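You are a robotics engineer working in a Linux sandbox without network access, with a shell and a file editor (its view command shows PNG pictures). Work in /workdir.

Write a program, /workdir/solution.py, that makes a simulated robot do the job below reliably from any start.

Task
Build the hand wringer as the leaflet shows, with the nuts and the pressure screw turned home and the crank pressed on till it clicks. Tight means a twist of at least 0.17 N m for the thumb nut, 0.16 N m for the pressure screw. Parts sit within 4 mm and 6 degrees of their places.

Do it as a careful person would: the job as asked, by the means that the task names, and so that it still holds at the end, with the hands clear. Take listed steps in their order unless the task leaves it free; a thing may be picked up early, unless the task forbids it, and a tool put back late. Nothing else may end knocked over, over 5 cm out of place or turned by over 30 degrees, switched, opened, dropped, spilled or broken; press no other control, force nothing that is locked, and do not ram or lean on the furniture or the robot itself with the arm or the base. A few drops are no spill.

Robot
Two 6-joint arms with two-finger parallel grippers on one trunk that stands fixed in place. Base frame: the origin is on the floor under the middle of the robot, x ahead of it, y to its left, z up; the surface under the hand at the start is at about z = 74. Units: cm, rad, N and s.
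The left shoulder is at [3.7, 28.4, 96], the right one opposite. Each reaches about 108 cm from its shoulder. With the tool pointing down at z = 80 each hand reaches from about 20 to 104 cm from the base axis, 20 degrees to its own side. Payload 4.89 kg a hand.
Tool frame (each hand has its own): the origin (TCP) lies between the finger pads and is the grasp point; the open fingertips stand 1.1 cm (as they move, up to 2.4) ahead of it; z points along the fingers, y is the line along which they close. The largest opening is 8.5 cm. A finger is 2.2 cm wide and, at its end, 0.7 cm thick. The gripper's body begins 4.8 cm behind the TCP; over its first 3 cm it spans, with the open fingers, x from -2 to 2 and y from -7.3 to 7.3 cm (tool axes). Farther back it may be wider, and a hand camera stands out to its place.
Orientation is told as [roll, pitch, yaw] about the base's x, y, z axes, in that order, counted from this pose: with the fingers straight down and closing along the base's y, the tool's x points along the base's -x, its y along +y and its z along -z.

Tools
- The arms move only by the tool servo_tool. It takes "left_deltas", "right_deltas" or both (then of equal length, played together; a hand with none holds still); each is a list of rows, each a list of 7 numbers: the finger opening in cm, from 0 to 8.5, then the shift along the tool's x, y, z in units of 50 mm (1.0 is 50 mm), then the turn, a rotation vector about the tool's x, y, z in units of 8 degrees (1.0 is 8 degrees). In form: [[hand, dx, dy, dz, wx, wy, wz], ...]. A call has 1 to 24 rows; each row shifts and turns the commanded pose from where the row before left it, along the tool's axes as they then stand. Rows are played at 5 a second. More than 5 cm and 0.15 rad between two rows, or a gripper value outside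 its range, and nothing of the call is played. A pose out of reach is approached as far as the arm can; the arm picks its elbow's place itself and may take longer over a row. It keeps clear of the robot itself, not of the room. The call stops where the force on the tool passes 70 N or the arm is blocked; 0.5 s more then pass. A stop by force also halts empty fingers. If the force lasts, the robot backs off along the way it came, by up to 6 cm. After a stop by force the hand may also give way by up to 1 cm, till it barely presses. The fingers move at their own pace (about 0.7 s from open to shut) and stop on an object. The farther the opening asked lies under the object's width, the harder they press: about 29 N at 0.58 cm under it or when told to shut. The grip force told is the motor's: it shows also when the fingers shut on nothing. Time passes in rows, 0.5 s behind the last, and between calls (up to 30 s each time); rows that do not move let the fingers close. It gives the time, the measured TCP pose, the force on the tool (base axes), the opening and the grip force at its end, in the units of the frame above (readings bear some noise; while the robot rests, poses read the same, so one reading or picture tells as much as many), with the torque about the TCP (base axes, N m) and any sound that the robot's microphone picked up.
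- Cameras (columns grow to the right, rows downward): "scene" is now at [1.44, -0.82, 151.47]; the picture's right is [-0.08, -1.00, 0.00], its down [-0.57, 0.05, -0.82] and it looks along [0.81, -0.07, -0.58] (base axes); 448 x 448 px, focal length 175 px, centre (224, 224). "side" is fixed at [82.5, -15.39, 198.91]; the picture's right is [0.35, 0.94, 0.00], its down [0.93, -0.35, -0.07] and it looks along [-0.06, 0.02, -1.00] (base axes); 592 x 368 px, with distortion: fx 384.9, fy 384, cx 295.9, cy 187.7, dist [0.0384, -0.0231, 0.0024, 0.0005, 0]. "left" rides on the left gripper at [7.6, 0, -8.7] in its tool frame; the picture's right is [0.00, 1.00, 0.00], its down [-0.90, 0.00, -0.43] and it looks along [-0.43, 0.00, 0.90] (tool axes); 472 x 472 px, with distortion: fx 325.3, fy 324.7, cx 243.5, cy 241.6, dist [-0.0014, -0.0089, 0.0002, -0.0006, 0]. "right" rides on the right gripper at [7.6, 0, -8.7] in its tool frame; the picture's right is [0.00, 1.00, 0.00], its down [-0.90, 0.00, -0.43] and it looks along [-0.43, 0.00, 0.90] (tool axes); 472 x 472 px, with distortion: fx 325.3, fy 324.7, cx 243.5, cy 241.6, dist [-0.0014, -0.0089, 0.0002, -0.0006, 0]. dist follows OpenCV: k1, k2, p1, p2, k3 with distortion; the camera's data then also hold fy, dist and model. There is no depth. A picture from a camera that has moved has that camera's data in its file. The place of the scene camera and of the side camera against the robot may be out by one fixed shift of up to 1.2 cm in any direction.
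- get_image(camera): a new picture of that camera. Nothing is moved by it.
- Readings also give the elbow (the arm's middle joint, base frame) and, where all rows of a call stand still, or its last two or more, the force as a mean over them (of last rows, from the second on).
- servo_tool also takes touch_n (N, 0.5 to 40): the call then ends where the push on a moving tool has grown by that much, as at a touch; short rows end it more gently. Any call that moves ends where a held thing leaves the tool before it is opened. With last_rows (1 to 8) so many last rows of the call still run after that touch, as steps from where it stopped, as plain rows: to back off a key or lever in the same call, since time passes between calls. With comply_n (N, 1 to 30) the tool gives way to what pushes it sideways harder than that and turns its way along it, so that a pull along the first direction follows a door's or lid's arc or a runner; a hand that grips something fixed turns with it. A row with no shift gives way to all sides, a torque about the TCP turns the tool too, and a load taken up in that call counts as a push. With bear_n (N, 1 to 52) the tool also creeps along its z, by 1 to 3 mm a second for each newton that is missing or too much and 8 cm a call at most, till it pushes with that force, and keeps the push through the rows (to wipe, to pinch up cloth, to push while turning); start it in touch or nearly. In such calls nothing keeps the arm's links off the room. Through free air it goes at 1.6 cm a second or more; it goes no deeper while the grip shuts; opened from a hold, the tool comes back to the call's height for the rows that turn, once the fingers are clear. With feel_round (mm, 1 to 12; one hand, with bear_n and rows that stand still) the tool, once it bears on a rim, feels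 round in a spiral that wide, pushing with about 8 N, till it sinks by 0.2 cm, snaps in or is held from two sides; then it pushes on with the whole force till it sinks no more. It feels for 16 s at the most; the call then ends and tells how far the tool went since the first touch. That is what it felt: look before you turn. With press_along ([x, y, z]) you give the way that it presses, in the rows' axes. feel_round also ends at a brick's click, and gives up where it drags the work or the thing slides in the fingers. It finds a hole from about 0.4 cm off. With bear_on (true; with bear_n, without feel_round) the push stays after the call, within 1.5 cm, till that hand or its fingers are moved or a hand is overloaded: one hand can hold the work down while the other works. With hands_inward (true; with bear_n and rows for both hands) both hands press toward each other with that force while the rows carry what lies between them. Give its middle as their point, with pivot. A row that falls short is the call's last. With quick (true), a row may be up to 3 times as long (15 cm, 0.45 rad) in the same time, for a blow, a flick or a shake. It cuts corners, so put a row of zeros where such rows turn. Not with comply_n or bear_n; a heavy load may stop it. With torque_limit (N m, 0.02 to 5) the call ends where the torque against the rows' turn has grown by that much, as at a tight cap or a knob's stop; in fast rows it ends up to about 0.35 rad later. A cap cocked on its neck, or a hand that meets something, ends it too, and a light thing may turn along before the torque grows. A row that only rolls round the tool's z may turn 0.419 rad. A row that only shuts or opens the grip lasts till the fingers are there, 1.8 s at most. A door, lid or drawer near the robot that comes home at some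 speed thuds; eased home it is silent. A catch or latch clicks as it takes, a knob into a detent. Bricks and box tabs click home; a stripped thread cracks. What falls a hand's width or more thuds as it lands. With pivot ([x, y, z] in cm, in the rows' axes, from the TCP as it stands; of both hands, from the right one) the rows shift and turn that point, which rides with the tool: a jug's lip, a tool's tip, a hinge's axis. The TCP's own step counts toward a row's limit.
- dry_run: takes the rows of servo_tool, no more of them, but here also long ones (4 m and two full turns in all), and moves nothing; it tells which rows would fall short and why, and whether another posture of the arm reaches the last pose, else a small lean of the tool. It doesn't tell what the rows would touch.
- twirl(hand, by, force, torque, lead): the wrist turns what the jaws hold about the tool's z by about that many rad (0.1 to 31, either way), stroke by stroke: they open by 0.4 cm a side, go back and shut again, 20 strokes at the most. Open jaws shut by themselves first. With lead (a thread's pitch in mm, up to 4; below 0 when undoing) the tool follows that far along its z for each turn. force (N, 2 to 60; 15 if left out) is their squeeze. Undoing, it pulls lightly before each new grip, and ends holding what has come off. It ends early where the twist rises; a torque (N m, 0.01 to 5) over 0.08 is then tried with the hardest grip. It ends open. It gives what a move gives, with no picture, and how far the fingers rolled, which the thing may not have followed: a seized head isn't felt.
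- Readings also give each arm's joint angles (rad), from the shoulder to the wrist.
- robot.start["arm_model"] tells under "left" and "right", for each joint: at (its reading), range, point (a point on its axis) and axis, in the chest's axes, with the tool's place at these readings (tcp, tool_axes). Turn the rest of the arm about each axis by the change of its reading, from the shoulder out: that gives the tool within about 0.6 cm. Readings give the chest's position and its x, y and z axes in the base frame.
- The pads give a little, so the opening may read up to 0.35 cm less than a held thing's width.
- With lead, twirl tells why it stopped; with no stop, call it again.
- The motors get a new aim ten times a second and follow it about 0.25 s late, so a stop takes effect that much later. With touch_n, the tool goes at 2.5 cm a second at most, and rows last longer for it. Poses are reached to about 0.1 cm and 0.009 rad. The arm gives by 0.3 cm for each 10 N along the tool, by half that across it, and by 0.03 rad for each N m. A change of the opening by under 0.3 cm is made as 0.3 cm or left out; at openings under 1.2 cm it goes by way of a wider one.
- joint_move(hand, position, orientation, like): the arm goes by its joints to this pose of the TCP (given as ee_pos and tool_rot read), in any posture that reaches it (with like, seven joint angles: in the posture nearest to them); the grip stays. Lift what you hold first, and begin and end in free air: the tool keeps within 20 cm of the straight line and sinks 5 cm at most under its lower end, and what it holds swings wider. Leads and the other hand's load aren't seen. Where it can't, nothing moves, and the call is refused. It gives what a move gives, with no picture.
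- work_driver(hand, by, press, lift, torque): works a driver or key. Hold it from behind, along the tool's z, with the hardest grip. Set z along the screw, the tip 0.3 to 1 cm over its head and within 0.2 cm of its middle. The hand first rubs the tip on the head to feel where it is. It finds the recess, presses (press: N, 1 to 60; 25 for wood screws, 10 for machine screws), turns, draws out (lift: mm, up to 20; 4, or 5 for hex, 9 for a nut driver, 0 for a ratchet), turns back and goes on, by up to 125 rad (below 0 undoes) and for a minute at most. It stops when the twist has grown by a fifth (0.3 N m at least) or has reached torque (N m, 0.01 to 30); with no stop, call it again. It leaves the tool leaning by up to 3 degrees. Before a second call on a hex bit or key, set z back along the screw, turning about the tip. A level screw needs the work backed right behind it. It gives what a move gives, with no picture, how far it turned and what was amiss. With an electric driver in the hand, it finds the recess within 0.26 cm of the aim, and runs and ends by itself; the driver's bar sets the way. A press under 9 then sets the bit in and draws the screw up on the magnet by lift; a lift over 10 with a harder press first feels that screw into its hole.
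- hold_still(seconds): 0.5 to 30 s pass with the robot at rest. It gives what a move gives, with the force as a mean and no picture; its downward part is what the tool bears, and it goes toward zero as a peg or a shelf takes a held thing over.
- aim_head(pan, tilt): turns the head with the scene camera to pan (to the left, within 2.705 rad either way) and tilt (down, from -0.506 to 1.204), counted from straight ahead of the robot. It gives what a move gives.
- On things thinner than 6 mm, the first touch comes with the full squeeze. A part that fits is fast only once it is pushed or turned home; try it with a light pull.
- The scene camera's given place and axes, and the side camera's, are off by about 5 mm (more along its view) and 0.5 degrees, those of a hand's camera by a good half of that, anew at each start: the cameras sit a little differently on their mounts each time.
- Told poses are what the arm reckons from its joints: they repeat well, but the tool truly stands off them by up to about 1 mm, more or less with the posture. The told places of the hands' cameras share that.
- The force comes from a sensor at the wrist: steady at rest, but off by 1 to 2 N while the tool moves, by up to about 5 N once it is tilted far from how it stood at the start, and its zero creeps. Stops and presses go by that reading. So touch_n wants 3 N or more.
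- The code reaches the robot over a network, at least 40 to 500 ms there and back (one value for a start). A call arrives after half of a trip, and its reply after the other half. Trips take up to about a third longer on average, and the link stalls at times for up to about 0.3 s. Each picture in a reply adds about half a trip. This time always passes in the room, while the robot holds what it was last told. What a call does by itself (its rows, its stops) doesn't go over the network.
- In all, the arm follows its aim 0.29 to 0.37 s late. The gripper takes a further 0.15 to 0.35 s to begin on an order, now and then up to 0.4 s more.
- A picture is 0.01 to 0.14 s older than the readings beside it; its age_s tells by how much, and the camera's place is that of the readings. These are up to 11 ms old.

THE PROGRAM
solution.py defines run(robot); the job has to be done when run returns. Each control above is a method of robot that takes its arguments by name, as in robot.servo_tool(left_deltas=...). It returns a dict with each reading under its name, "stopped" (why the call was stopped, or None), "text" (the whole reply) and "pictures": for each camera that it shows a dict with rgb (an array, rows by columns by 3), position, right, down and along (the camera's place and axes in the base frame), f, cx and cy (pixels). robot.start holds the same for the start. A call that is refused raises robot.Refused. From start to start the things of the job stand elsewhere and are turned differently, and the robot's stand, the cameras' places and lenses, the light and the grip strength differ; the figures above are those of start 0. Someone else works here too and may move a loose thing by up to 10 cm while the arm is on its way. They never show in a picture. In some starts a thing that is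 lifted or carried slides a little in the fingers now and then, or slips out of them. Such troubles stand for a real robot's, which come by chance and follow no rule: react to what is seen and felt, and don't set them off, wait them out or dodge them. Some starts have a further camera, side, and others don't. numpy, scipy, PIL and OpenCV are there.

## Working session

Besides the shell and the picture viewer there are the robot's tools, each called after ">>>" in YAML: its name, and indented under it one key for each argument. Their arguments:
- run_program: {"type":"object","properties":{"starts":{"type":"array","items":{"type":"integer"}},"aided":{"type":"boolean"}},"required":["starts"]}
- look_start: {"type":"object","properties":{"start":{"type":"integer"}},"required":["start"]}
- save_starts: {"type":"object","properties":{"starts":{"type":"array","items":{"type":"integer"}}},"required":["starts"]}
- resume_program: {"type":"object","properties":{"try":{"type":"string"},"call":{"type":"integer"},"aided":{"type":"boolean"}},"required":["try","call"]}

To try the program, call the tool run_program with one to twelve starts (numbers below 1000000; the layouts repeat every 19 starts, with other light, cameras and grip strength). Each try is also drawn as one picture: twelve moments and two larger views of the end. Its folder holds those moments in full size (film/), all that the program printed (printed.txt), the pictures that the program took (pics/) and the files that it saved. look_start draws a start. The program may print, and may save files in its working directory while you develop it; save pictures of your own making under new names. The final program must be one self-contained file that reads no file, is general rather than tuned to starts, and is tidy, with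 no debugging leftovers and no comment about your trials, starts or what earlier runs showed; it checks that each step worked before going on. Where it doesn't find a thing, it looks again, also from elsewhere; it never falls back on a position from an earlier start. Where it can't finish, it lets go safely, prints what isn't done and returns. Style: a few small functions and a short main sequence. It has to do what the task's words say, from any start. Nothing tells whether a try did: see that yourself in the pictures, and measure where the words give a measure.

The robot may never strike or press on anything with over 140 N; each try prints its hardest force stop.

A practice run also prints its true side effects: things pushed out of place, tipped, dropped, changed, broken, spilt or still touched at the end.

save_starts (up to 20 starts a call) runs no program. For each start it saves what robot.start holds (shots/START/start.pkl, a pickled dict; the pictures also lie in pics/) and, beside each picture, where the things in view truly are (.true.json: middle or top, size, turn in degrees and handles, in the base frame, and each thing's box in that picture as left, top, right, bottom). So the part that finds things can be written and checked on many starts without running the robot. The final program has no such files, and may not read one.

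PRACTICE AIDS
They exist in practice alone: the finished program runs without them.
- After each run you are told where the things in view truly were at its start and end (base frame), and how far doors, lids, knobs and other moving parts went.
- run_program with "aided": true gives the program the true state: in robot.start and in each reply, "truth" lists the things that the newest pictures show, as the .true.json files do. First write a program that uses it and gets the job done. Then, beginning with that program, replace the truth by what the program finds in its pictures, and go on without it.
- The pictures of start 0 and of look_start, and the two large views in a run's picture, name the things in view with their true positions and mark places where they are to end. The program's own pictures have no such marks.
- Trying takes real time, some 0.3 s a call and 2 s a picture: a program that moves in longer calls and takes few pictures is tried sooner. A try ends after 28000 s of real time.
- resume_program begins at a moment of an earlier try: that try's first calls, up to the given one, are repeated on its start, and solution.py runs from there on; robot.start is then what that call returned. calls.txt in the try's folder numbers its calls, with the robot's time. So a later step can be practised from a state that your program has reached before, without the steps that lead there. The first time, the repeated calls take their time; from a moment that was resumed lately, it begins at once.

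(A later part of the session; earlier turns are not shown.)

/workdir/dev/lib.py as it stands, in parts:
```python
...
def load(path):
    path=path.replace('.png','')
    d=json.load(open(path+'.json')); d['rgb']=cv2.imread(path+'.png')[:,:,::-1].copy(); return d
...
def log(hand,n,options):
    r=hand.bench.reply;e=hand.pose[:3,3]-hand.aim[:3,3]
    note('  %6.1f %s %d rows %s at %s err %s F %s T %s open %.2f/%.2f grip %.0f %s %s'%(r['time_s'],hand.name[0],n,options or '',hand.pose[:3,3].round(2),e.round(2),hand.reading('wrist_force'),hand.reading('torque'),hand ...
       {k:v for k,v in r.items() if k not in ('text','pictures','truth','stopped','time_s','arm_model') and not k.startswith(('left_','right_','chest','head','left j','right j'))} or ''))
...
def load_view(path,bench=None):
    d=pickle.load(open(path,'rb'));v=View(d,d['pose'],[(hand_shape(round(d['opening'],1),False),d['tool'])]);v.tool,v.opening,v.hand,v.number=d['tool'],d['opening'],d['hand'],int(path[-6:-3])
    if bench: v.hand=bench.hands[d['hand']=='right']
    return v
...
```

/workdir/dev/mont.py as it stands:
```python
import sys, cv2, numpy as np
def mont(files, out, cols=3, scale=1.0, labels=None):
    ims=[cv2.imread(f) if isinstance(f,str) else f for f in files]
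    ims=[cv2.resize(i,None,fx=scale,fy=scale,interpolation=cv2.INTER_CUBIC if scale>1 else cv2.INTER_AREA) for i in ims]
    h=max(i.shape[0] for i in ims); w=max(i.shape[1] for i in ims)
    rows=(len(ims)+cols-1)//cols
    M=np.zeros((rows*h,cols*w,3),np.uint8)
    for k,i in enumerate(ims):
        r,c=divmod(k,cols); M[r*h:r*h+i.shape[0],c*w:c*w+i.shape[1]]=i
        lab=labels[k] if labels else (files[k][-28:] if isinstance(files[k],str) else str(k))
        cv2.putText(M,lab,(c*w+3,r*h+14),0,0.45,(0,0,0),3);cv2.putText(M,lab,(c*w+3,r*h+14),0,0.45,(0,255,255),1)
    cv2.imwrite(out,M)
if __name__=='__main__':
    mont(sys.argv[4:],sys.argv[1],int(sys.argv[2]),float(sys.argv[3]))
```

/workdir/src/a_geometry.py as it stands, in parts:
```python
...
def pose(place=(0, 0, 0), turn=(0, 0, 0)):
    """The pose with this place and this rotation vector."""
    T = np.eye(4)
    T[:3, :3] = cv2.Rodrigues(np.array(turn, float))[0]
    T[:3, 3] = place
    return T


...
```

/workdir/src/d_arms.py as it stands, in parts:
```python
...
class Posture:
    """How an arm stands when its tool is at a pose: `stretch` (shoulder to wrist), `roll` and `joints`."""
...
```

View /tmp/a.png

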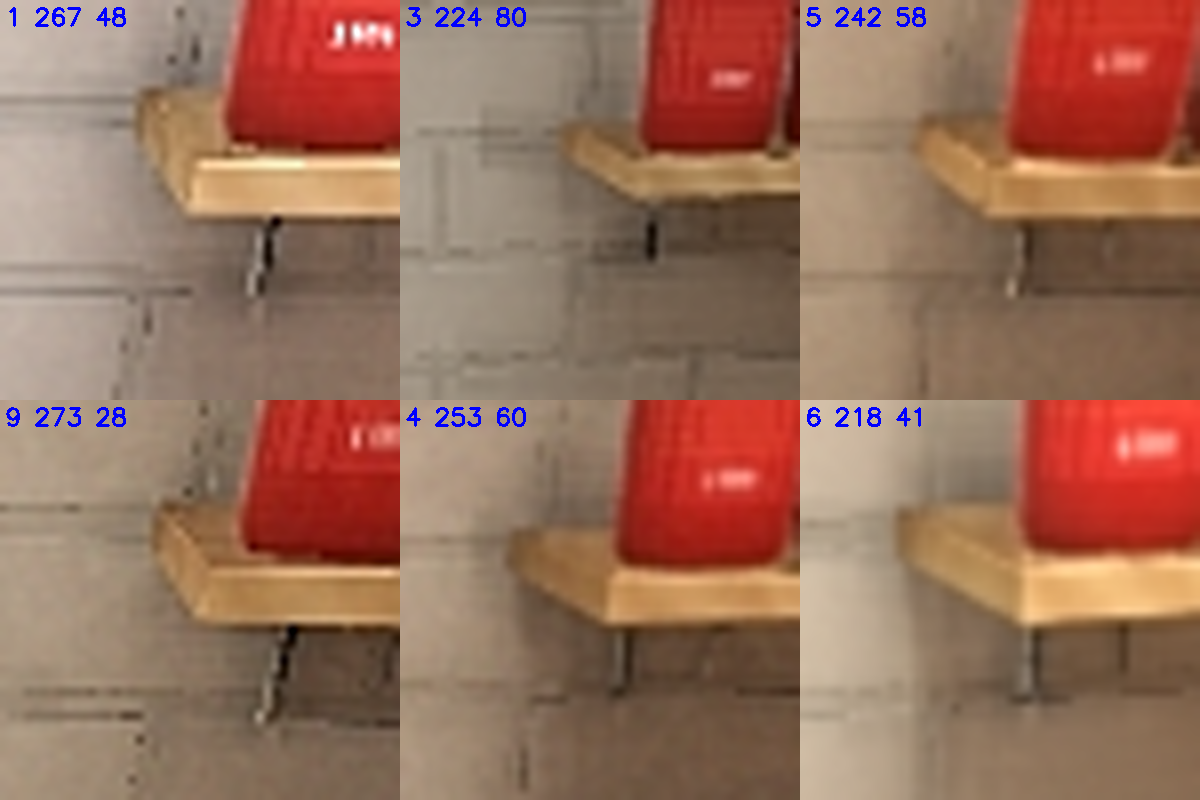

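```bash
cd /workdir; python3 - <<'E'
import numpy as np,pickle
tab={1:(73.8,1),3:(88.8,-19),5:(73.8,-9),9:(78.8,1),4:(88.8,-19),6:(73.8,-19)}
org={1:(267,48),3:(224,80),5:(242,58),9:(273,28),4:(253,60),6:(218,41)}
for name,px in ('front low',{1:(187,216),3:(232,198),5:(190,217),9:(198,222),4:(207,224),6:(220,223)}),('back top',{1:(140,90),3:(166,124),5:(118,119),9:(158,104),4:(112,131),6:(97,109)}):
    A=np.zeros((3,3));b=np.zeros(3);rays=[]
    for k,(u,v) in px.items():
        p=pickle.load(open(f'shots/{k}/start.pkl','rb'))['pictures']['scene']
        u,v=org[k][0]+u/8-.5,org[k][1]+v/8-.5
        d=np.array(p['right'])*(u-p['cx'])/p['f']+np.array(p['down'])*(v-p['cy'])/p['f']+np.array(p['along']);d/=np.linalg.norm(d)
        o=np.array(p['position'])-(*tab[k],0);M=np.eye(3)-np.outer(d,d);A+=M;b+=M@o;rays.append((o,M))
    x=np.linalg.solve(A,b);print(name,x.round(1),[np.linalg.norm(M@(x-o)).round(1) for o,M in rays])
E
sed -n 767,768p runs/035_start63/log.txt; grep -n "out of reach" runs/029_start5/log.txt runs/034_start39/log.txt | cut -c1-330; sed -n 1,60p dev/lib.py
```

```text
front low [ 14.4 -15.4 135.2] [np.float64(0.8), np.float64(0.7), np.float64(0.7), np.float64(0.7), np.float64(0.4), np.float64(0.6)]
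back top [ 32.5 -15.2 137.1] [np.float64(1.0), np.float64(0.6), np.float64(1.1), np.float64(0.6), np.float64(0.4), np.float64(0.6)]
  1344.8 r 21 rows  at [ 81.01 -52.82 107.06] err [ 0.04  0.01 -0.11] F [-0.9  0.5  0.6] T [-0.03 -0.12  0.05] open 8.53/8.50 grip 0  
  view 139 right tool-vs-reading [-0.035 -0.065 -0.044] [ 0.0022 -0.0019  0.0023]
runs/029_start5/log.txt:793:  1703.5 r 5 rows {'touch_n': 5} at [ 39.33 -12.23  78.67] err [-0.01  0.03  0.88] F [-0.1  2.4 -1.2] T [-0.27 -0.09 -0.18] open 1.59/0.48 grip 41  {'right hand out of reach, approached as far as the arm can': "row 4 (row 4: the arm would meet the robot's body; short by 0.4 cm and 0.0 rad)"}
runs/034_start39/log.txt:862:  1697.3 r 24 rows  at [40.01 19.25 86.23] err [ 0.17 -0.32 -0.19] F [ 0.8 -0.7  2.5] T [0.15 0.34 0.04] open 3.71/3.84 grip 0  {'right hand out of reach, approached as far as the arm can': 'row 24 (row 24: the arm would meet the other arm; short by 0.4 cm and 0.0 rad)'}
runs/034_start39/log.txt:863:  1698.5 r 4 rows  at [40.11 19.23 86.32] err [  0.54 -10.03   2.85] F [ 0.6 -0.6  2.3] T [0.13 0.32 0.03] open 3.71/3.84 grip 0  {'right hand out of reach, approached as far as the arm can': 'row 1 (row 1: the arm would meet the other arm; short by 3.4 cm and 0.035 rad)'}
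runs/034_start39/log.txt:873:  1727.9 r 20 rows  at [42.44 25.25 86.49] err [ 2.87 -4.01  3.02] F [ 0.7 -0.3  2.3] T [0.1  0.31 0.02] open 3.92/3.84 grip 0  {'right hand out of reach, approached as far as the arm can': 'row 17 (row 17: the arm would meet the other arm; short by 0.8 cm and 0.017 rad)'}
runs/034_start39/log.txt:883:  1757.1 r 20 rows  at [42.46 25.32 86.55] err [ 2.89 -3.94  3.08] F [ 0.6 -0.4  2.4] T [0.11 0.32 0.02] open 3.85/3.84 grip 0  {'right hand out of reach, approached as far as the arm can': 'row 17 (row 17: the arm would meet the other arm; short by 0.8 cm and 0.017 rad)'}
runs/034_start39/log.txt:893:  1786.3 r 20 rows  at [42.47 25.09 86.49] err [ 2.9  -4.17  3.02] F [ 1.  -0.7  2. ] T [0.13 0.32 0.05] open 3.81/3.84 grip 0  {'right hand out of reach, approached as far as the arm can': 'row 17 (row 17: the arm would meet the other arm; short by 0.9 cm and 0.035 rad)'}
runs/034_start39/log.txt:903:  1815.6 r 20 rows  at [42.41 25.13 86.5 ] err [ 2.84 -4.13  3.03] F [1.6 0.2 2.6] T [ 0.06  0.43 -0.04] open 3.85/3.84 grip 0  {'right hand out of reach, approached as far as the arm can': 'row 17 (row 17: the arm would meet the other arm; short by 0.9 cm and 0.035 rad)'}
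runs/034_start39/log.txt:913:  1844.9 r 20 rows  at [42.41 25.21 86.42] err [ 2.84 -4.05  2.95] F [ 1.1 -0.3  2.4] T [0.11 0.37 0.01] open 3.88/3.84 grip 0  {'right hand out of reach, approached as far as the arm can': 'row 17 (row 17: the arm would meet the other arm; short by 0.8 cm and 0.017 rad)'}
runs/034_start39/log.txt:923:  1874.1 r 20 rows  at [42.46 25.07 86.66] err [ 2.89 -4.19  3.19] F [ 1.3 -0.4  2.3] T [0.09 0.39 0.02] open 3.85/3.84 grip 0  {'right hand out of reach, approached as far as the arm can': 'row 17 (row 17: the arm would meet the other arm; short by 0.9 cm and 0.035 rad)'}
runs/034_start39/log.txt:933:  1903.3 r 20 rows  at [42.51 25.11 86.48] err [ 2.94 -4.15  3.01] F [1.2 0.  2.2] T [0.07 0.37 0.  ] open 3.88/3.84 grip 0  {'right hand out of reach, approached as far as the arm can': 'row 17 (row 17: the arm would meet the other arm; short by 0.9 cm and 0.035 rad)'}
"loads src/*.py into this namespace + dev helpers"
import glob,json,sys,pickle,time,os
sys.path.insert(0,'/workdir/dev')
for _f in sorted(glob.glob(os.environ.get('SRC','/workdir/src')+'/*.py')): exec(compile(open(_f).read(),_f,'exec'))
from mont import mont
def load(path):
    path=path.replace('.png','')
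    d=json.load(open(path+'.json')); d['rgb']=cv2.imread(path+'.png')[:,:,::-1].copy(); return d
def told(p):
    T=shift(*p['position']);T[:3,:3]=Rotation.from_matrix(np.array([p[k] for k in ('right','down','along')]).T).as_matrix();return T
def draw(view,items,s=4,pad=14,others=(),size=600,crop=True):
    "items: [(shape,T)]"
    uvs=[view.project(apply(T,sh.points[[k for k in view.edges(sh,T,others) if sh.length[k]>0]])).reshape(-1,2) for sh,T in items]
    uv=np.vstack(uvs) if uvs else np.zeros((0,2))
    H,W=view.rgb.shape[:2]
    lo,hi=(np.maximum(uv.min(0)-pad,0).astype(int),np.minimum(uv.max(0)+pad,(W-1,H-1)).astype(int)) if crop and len(uv) else (np.zeros(2,int),np.array((W,H)))
    s=min(s,size/max(hi-lo))
    im=cv2.resize(view.rgb[lo[1]:hi[1],lo[0]:hi[0],::-1].astype(np.uint8),None,fx=s,fy=s,interpolation=cv2.INTER_CUBIC)
    for uv,c in zip(uvs,[(255,0,255),(255,255,0),(0,0,255),(0,255,0),(255,0,0)]*9):
        for p in (uv-lo+.5)*s-.5: cv2.circle(im,tuple(np.round(p*8).astype(int)),5,c,-1,cv2.LINE_AA,3)
    return cv2.rotate(im,cv2.ROTATE_180)
def at(x,y,z,deg): return pose((x,y,z),(0,0,np.radians(deg)))
def fmt(T): return '%s %s'%(T[:3,3].round(2),np.degrees(Rotation.from_matrix(T[:3,:3]).as_euler('xyz')).round(1))
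LOG=None
def note(*a):
    global LOG
    if LOG is None: LOG=open('log.txt' if 'runs' in os.getcwd() else os.devnull,'a')
    print(*a,file=LOG,flush=True)
def log(hand,n,options):
    r=hand.bench.reply;e=hand.pose[:3,3]-hand.aim[:3,3]
    note('  %6.1f %s %d rows %s at %s err %s F %s T %s open %.2f/%.2f grip %.0f %s %s'%(r['time_s'],hand.name[0],n,options or '',hand.pose[:3,3].round(2),e.round(2),hand.reading('wrist_force'),hand.reading('torque'),hand.reading('opening'),hand.opening,hand.reading('grasp_force'),(r['stopped'] or '')[:75],
       {k:v for k,v in r.items() if k not in ('text','pictures','truth','stopped','time_s','arm_model') and not k.startswith(('left_','right_','chest','head','left j','right j'))} or ''))
VIEWS=[0]
def log_view(hand,view):
    VIEWS[0]+=1;view.number=VIEWS[0]
    os.makedirs('views',exist_ok=True)
    pickle.dump(dict(rgb=view.rgb.astype(np.uint8),f=view.focal[0],fy=view.focal[1],cx=view.middle[0],cy=view.middle[1],dist=view.dist,pose=view.pose,tool=view.tool,opening=view.opening,hand=hand.name,mount=hand.mount),open('views/%03d.pk'%view.number,'wb'))
    note('  view',view.number,hand.name,'tool-vs-reading',(inv(hand.pose)@view.tool)[:3,3].round(3),turn_of(inv(hand.pose)@view.tool).round(4))
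def load_view(path,bench=None):
    d=pickle.load(open(path,'rb'));v=View(d,d['pose'],[(hand_shape(round(d['opening'],1),False),d['tool'])]);v.tool,v.opening,v.hand,v.number=d['tool'],d['opening'],d['hand'],int(path[-6:-3])
    if bench: v.hand=bench.hands[d['hand']=='right']
    return v
def show(name,view,items,**kw):
    os.makedirs('over',exist_ok=True);cv2.imwrite('over/%03d_%s.jpg'%(view.number,name),draw(view,items,**kw))
def ortho(view,T,xs,ys,ppc=60,grid=True):
    "rectify plane z=0 of T; grid every cm"
    x=np.arange(xs[0],xs[1],1/ppc);y=np.arange(ys[1],ys[0],-1/ppc)
    P=np.stack([*np.meshgrid(x,y),np.zeros((len(y),len(x)))],-1)
    im=cv2.remap(view.rgb,view.project(apply(T,P)).astype(np.float32),None,cv2.INTER_CUBIC).clip(0,255).astype(np.uint8)[:,:,::-1].copy()
    if grid:
        for a in np.arange(np.ceil(xs[0]*2)/2,xs[1],.5):
            for b in np.arange(np.ceil(ys[0]*2)/2,ys[1],.5):
                cv2.circle(im,(int(round((a-xs[0])*ppc)),int(round((ys[1]-b)*ppc))),2 if a%1==0 and b%1==0 else 1,(0,0,255) if a==0 or b==0 else (255,255,0),-1)
    return im

def truth(bench,thing=None):
    "dev: true place of a seated thing in the true frame's axes"
    if 'truth' not in bench.robot.start: return
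    seen=bench.reply.get('truth') or []
    note('TRUTH',[(o['name'],o['centre'],o['yaw'],o['tilt']) for o in seen if thing is None or o['name'] in (thing.kind.name,'wringer frame')])
```

```bash
cd /workdir; sed -n 876,880p runs/035_start63/log.txt | cut -c1-120; sed -n 1012,1015p runs/035_start63/log.txt | cut -c1-120; python3 - <<'E'
exec(open('/workdir/dev/lib.py').read())
import re
L=open('runs/035_start63/log.txt').read().split('\n')
for n,at_ in (770,(91.91,-53.1,106.62)),(880,(92.28,-26.46,106.29)),(1015,(91.97,-53.23,106.92)):
    k=int([l for l in L[:n] if l.startswith('  view')][-1].split()[1])
    T=load_view('runs/035_start63/views/%03d.pk'%k).tool.copy();T[:3,3]=at_
    p=Posture(-1,T);print(k,round(p.roll,2));print((p.joints[:5]-(73.8,-19,0)).round(1))
print('survey views in near layouts')
for run,tab in ('035_start63',(73.8,-19)),('034_start46',(73.8,-19)),('035_start62',(73.8,-9)),('035_start58',(73.8,1)):
  for k in range(7,31):
    v=load_view('runs/%s/views/%03d.pk'%(run,k))
    if v.pose[0,3]>80 and v.pose[1,3]<0:
        p=Posture(1 if v.hand=='left' else -1,v.tool);print(run,k,v.pose[:3,3].round(0),round(p.roll,2),(p.joints[[0,2,4]]-(*tab,0)).round(0).tolist())
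E
```

```text
close look True 0.14 96 [ 65.73 -37.45  74.  ] [ -0.    0.  178.3] like 0.11 True []
  1526.0 r 13 rows  at [ 80.96 -26.86 107.08] err [ 0.    0.03 -0.09] F [ 0.5 -2.1 -0.9] T [0.32 0.05 0.06] open 8.53/8.
  view 159 right tool-vs-reading [ 0.013 -0.032 -0.011] [-0.0004  0.0023  0.001 ]
  1530.5 r 8 rows  at [ 92.28 -26.46 106.29] err [0. 0. 0.] F [-0.2 -0.9 -1.4] T [ 0.22 -0.07  0.03] open 8.53/8.50 grip
TROUBLE the right hand was held up on its way 1530.5
  1939.0 r 16 rows  at [ 80.9  -52.77 107.21] err [-0.07  0.06  0.04] F [-0.2  1.   0.1] T [-0.14 -0.04  0.  ] open 8.53
  view 206 right tool-vs-reading [-0.034 -0.049 -0.035] [ 0.0031 -0.0014  0.002 ]
  1943.3 r 7 rows  at [ 91.97 -53.23 106.92] err [0. 0. 0.] F [-0.3  0.8  1.5] T [-0.02  0.03 -0.01] open 8.53/8.50 grip
TROUBLE the right hand was held up on its way 1943.3
139 -1.75
[[ 18.1 -23.7 128.5]
 [ 13.2 -22.9 128.1]
 [  8.3 -22.1 127.7]
 [  7.2 -28.7 127.7]
 [  6.1 -35.3 127.7]]
159 1.47
[[ 18.5 -18.  128.1]
 [ 13.6 -17.5 128.3]
 [  8.6 -17.  128.6]
 [  7.9 -23.7 128.6]
 [  7.3 -30.3 128.6]]
206 -1.75
[[ 18.  -23.9 128.8]
 [ 13.1 -23.  128.4]
 [  8.2 -22.2 127.9]
 [  7.1 -28.8 127.9]
 [  6.  -35.4 127.9]]
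survey views in near layouts
035_start63 21 [ 90.  -4. 118.] -2.84 [[3.0, 15.0, 129.0], [-6.0, 12.0, 125.0], [-2.0, -1.0, 125.0]]
035_start63 22 [ 90. -24. 118.] -2.51 [[5.0, 2.0, 129.0], [-5.0, 0.0, 126.0], [-3.0, -13.0, 126.0]]
035_start63 27 [ 90. -44. 118.] -2.19 [[9.0, -13.0, 129.0], [-0.0, -13.0, 126.0], [-1.0, -26.0, 126.0]]
035_start63 28 [ 90. -64. 118.] -2.44 [[9.0, -33.0, 129.0], [0.0, -31.0, 126.0], [-4.0, -43.0, 126.0]]
034_start46 21 [ 90.  -4. 118.] -2.85 [[3.0, 15.0, 128.0], [-6.0, 12.0, 124.0], [-1.0, -1.0, 124.0]]
034_start46 22 [ 90. -24. 118.] -2.52 [[4.0, 1.0, 128.0], [-5.0, -0.0, 125.0], [-3.0, -13.0, 125.0]]
034_start46 27 [ 90. -44. 118.] -2.19 [[9.0, -14.0, 129.0], [-1.0, -13.0, 126.0], [-1.0, -27.0, 126.0]]
034_start46 28 [ 90. -64. 118.] -2.45 [[9.0, -34.0, 129.0], [0.0, -31.0, 125.0], [-4.0, -43.0, 125.0]]
035_start62 21 [ 90.  -4. 118.] -2.85 [[3.0, 5.0, 129.0], [-6.0, 2.0, 125.0], [-2.0, -11.0, 125.0]]
035_start62 22 [ 90. -24. 118.] -2.52 [[5.0, -8.0, 129.0], [-5.0, -10.0, 126.0], [-3.0, -23.0, 126.0]]
035_start62 27 [ 90. -44. 118.] -2.19 [[9.0, -23.0, 129.0], [-0.0, -23.0, 127.0], [-1.0, -36.0, 127.0]]
035_start62 28 [ 90. -64. 118.] -2.46 [[9.0, -43.0, 129.0], [0.0, -41.0, 126.0], [-4.0, -53.0, 126.0]]
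035_start58 21 [ 90.  -4. 118.] -2.85 [[3.0, -5.0, 129.0], [-6.0, -8.0, 124.0], [-1.0, -21.0, 124.0]]
035_start58 22 [ 90. -24. 118.] -2.52 [[5.0, -19.0, 129.0], [-5.0, -20.0, 125.0], [-3.0, -33.0, 125.0]]
035_start58 27 [ 90. -44. 118.] -2.19 [[10.0, -33.0, 129.0], [-0.0, -33.0, 126.0], [-1.0, -46.0, 126.0]]
035_start58 28 [ 90. -64. 118.] -2.45 [[10.0, -54.0, 129.0], [1.0, -51.0, 125.0], [-3.0, -63.0, 125.0]]
```

```bash
cd /workdir; cat dev/tmp/slips.py; for n in 29 31 32 34 35; do python3 dev/tmp/slips.py $n; done 2>&1 | cut -c1-200
```

```text
import glob,re,sys
for f in sorted(glob.glob('/workdir/runs/0%s*/log.txt'%(sys.argv[1] if len(sys.argv)>1 else '2[6-9]'))):
    L=open(f).read().splitlines()
    for i,l in enumerate(L):
        if l.startswith('TROUBLE') and 'slipped' in l:
            rows=[x for x in L[:i] if re.match(r'\s+[\d.]+ [lr] \d+ rows',x)]
            last=rows[-1];prev=rows[-2]
            g=lambda x:re.search(r'^\s+([\d.]+).*?at \[(.*?)\]',x).groups()
            nxt=[x for x in L[i+1:i+400] if x.startswith('found') and l.split('the ')[1].split(' slipped')[0] in x]
            print(f.split('/')[3],l[12:].split(' slipped')[0],g(prev)[1].split(),'->',g(last)[1].split(),'|',nxt[0][6:] if nxt else None)
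029_start10 leaf spring ['61.72', '9.37', '81.84'] -> ['76.54', '0.76', '92.47'] | None
029_start11 bronze bearing ['54.08', '-5.85', '80.88'] -> ['53.99', '-5.85', '91.2'] | bronze bearing 0.51 [54.15 -5.87 74.  ] [  -0.    -0.  -179.6]
029_start12 bronze bearing ['65.66', '-32.81', '80.75'] -> ['68.12', '-32.35', '102.94'] | bronze bearing 0.55 [ 66.06 -31.54  73.95] [ 0.   0.  82.1]
029_start12 top bearing ['59.42', '-34.13', '77.3'] -> ['59.41', '-34.11', '81.31'] | top bearing 0.56 [ 60.78 -18.42  74.04] [  -0.     0.  -125.6]
029_start12 crank ['58.01', '-61.91', '80.98'] -> ['71.56', '-41.88', '84.11'] | crank 0.47 [ 77.94 -45.04  75.08] [-90.    0.  -65.8]
029_start5 feed board ['57.76', '-45.46', '80.38'] -> ['57.76', '-45.47', '94.12'] | feed board 0.75 [ 55.13 -56.6   74.04] [  0.   -0.  174.7]
029_start9 middle bearing ['55.97', '11.01', '82.56'] -> ['58.84', '11.37', '104.82'] | None
031_start8 leaf spring ['78.27', '11.37', '76.86'] -> ['78.25', '11.37', '80.86'] | None
031_start8 bronze bearing ['53.49', '32.06', '80.61'] -> ['53.52', '32.02', '78.26'] | bronze bearing [55.23 32.55 74.02] [-0.   0.  91.4]
031_start8 top bearing ['52.68', '-12.56', '81.38'] -> ['5.511e+01', '-6.000e-02', '8.800e+01'] | top bearing [44.75 -6.85 74.  ] [ 0.  -0.  90.1]
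032_start25 thumb nut ['54.81', '-10.', '80.63'] -> ['54.82', '-10.03', '94.68'] | thumb nut [57.62 -7.52 75.28] [ 172.8   -5.9 -106. ]
032_start26 drip pan ['7.3320e+01', '2.0000e-02', '1.0283e+02'] -> ['74.2', '2.21', '89.26'] | drip pan [74.18  2.12 75.49] [  0.2  -0.1 -87.3]
032_start26 thumb nut ['46.16', '20.2', '80.69'] -> ['68.88', '13.57', '101.48'] | thumb nut [88.82 11.55 76.94] [-110.2    4.8   91.8]
032_start27 bronze bearing ['66.3', '-4.08', '76.87'] -> ['66.29', '-4.1', '80.81'] | bronze bearing [66.42 -4.13 73.88] [   0.    -0.  -116.7]
032_start30 middle bearing ['51.67', '-15.11', '82.35'] -> ['58.47', '-10.57', '104.53'] | middle bearing [ 55.69 -12.4   73.97] [ 0.  -0.  13.6]
032_start33 thumb nut ['67.01', '18.05', '76.72'] -> ['66.99', '18.06', '80.75'] | thumb nut [67.21 17.84 74.  ] [   0.    -0.  -105.1]
032_start37 thumb nut ['41.35', '21.42', '80.63'] -> ['51.17', '18.34', '82.14'] | thumb nut [50.27 18.62 74.02] [ 0.   0.  48.6]
034_start43 crank ['62.67', '-26.2', '83.9'] -> ['62.77', '-25.52', '83.84'] | crank [ 70.14 -25.71  75.09] [ 90.    0.  146.2]
034_start44 bridge ['57.74', '18.18', '80.56'] -> ['60.28', '12.81', '82.12'] | bridge [57.72 18.5  73.97] [0.  0.1 0.1]
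034_start47 feed board ['74.95', '-46.22', '80.27'] -> ['72.18', '-38.23', '81.71'] | feed board [ 74.62 -45.82  73.87] [0.000e+00 1.000e-01 1.655e+02]
035_start52 drive roller ['79.57', '12.01', '78.07'] -> ['79.56', '12.', '82.02'] | drive roller [78.78 12.16 76.68] [ 0.  -0.   0.2]
035_start52 leaf spring ['77.81', '19.54', '83.11'] -> ['77.84', '19.47', '101.98'] | leaf spring [82.26 17.36 75.08] [  8.8   3.2 -46.3]
035_start52 thumb nut ['62.58', '-10.61', '80.71'] -> ['65.64', '-11.43', '101.46'] | thumb nut [ 64.51 -12.89  75.47] [-180.    0.    3.]
035_start53 drip pan ['63.96', '-44.18', '80.8'] -> ['63.97', '-44.17', '85.47'] | drip pan [ 63.88 -44.23  73.92] [ -0.   -0.  -17.8]
035_start53 bridge ['84.25', '-15.61', '98.62'] -> ['84.11', '-15.5', '100.83'] | None
035_start54 middle bearing ['54.66', '-0.43', '78.51'] -> ['54.66', '-0.43', '82.52'] | middle bearing [ 5.472e+01 -4.000e-02  7.402e+01] [  0.   0. 169.]
035_start54 thrust cup ['75.44', '-43.11', '80.59'] -> ['75.44', '-43.09', '96.51'] | thrust cup [ 70.82 -46.13  75.37] [-180.    -0.   -45.4]
035_start54 thumb nut ['53.67', '-16.99', '80.73'] -> ['53.67', '-16.99', '94.48'] | thumb nut [ 53.59 -16.87  73.97] [ -0.    0.  -89.3]
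035_start55 thumb nut ['56.99', '4.23', '80.71'] -> ['56.95', '4.23', '101.31'] | thumb nut [57.03  4.28 73.78] [-1.1 -5.7 83.7]
035_start55 thumb nut ['57.02', '4.25', '80.57'] -> ['57.08', '4.21', '98.'] | thumb nut [55.4   5.05 75.08] [178.5   3.   45.2]
035_start56 middle bearing ['48.83', '9.91', '83.85'] -> ['48.71', '9.93', '104.51'] | middle bearing [48.23 10.3  74.1 ] [-0.   0.  15.4]
035_start56 middle bearing ['48.18', '10.31', '85.61'] -> ['67.49', '12.24', '104.47'] | middle bearing [59.63 10.17 74.07] [   0.    -0.  -132.1]
035_start56 thrust cup ['55.68', '-2.55', '80.63'] -> ['68.51', '1.56', '96.62'] | thrust cup [62.75 -0.53 75.18] [-0.  -0.  89.6]
035_start57 bronze bearing ['65.45', '-24.03', '76.92'] -> ['65.42', '-24.09', '80.89'] | bronze bearing [ 65.87 -23.94  73.94] [-0.  -0.  74.7]
035_start57 crank ['87.17', '-33.85', '80.87'] -> ['84.82', '-36.3', '84.9'] | crank [ 87.3  -27.25  75.08] [  90.     0.  -167.6]
035_start57 thumb nut ['63.08', '15.46', '76.67'] -> ['62.99', '15.47', '80.66'] | thumb nut [62.94 15.41 73.98] [  -0.    -0.  -133.3]
035_start58 middle bearing ['57.17', '14.72', '82.45'] -> ['57.08', '14.82', '99.88'] | middle bearing [57.49 14.28 74.07] [ -0.    0.  -83.6]
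035_start58 top bearing ['42.19', '4.17', '81.29'] -> ['48.74', '6.49', '81.32'] | top bearing [42.12  4.22 73.87] [-0.   0.  94.5]
035_start58 leaf spring ['59.66', '54.55', '81.61'] -> ['61.27', '44.73', '83.13'] | leaf spring [60.86 54.84 74.06] [-0.000e+00 -1.000e-01  1.393e+02]
035_start59 thumb nut ['54.26', '-28.32', '80.68'] -> ['54.21', '-28.31', '101.35'] | thumb nut [ 57.44 -28.25  75.47] [ 180.    -0.  -104.8]
035_start59 thumb nut ['53.85', '-10.12', '80.66'] -> ['53.87', '-10.06', '95.37'] | thumb nut [ 53.74 -10.13  73.96] [  -0.    -0.  -150.1]
035_start59 thumb nut ['53.83', '-10.06', '80.67'] -> ['56.7', '-9.56', '101.43'] | thumb nut [ 51.18 -17.35  73.97] [  0.   -0.  136.6]
035_start59 thumb nut ['51.28', '-17.27', '80.68'] -> ['65.24', '-9.24', '101.46'] | thumb nut [ 51.04 -17.5   73.97] [ 0.   0.  77.8]
035_start60 bronze bearing ['55.7', '9.62', '80.91'] -> ['59.36', '7.19', '83.96'] | bronze bearing [55.65  9.87 73.94] [   0.     0.  -120.8]
035_start60 middle bearing ['64.89', '-14.96', '92.15'] -> ['81.54', '-7.05', '103.45'] | middle bearing [ 68.89 -25.49  75.38] [86.  90.  40.6]
035_start60 middle bearing ['57.49', '-12.2', '85.2'] -> ['57.11', '-3.1', '83.67'] | None
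035_start61 top bearing ['67.12', '-22.6', '81.37'] -> ['67.13', '-22.6', '103.64'] | top bearing [ 72.36 -18.38  76.12] [180.    0.   49.2]
035_start61 top bearing ['62.49', '-32.27', '81.34'] -> ['62.47', '-32.26', '97.29'] | top bearing [ 61.61 -30.73  73.95] [-0.  -0.  54.5]
035_start61 top bearing ['61.2', '-30.46', '81.58'] -> ['61.21', '-30.37', '99.99'] | top bearing [ 72.23 -18.41  76.18] [-180.     0.  -130.8]
035_start61 top bearing ['80.97', '34.56', '80.73'] -> ['78.4', '33.85', '85.33'] | top bearing [112.37  18.72  75.65] [151.8  31.5 -44.8]
035_start62 top bearing ['48.39', '-3.45', '81.3'] -> ['48.38', '-3.51', '100.47'] | top bearing [49.47 -3.27 73.97] [ 0.  -0.  44.6]
035_start62 bridge ['59.84', '18.65', '88.26'] -> ['67.36', '-8.51', '100.56'] | bridge [55.93 -3.55 73.91] [ 0.   0.1 82.1]
035_start63 middle bearing ['42.84', '-12.19', '82.35'] -> ['42.97', '-12.18', '94.44'] | middle bearing [ 52.47 -13.62  78.25] [ 1.53e+02 -1.00e-01 -5.20e+01]
035_start63 top bearing ['58.63', '-21.26', '102.38'] -> ['66.15', '-23.41', '103.61'] | None
```

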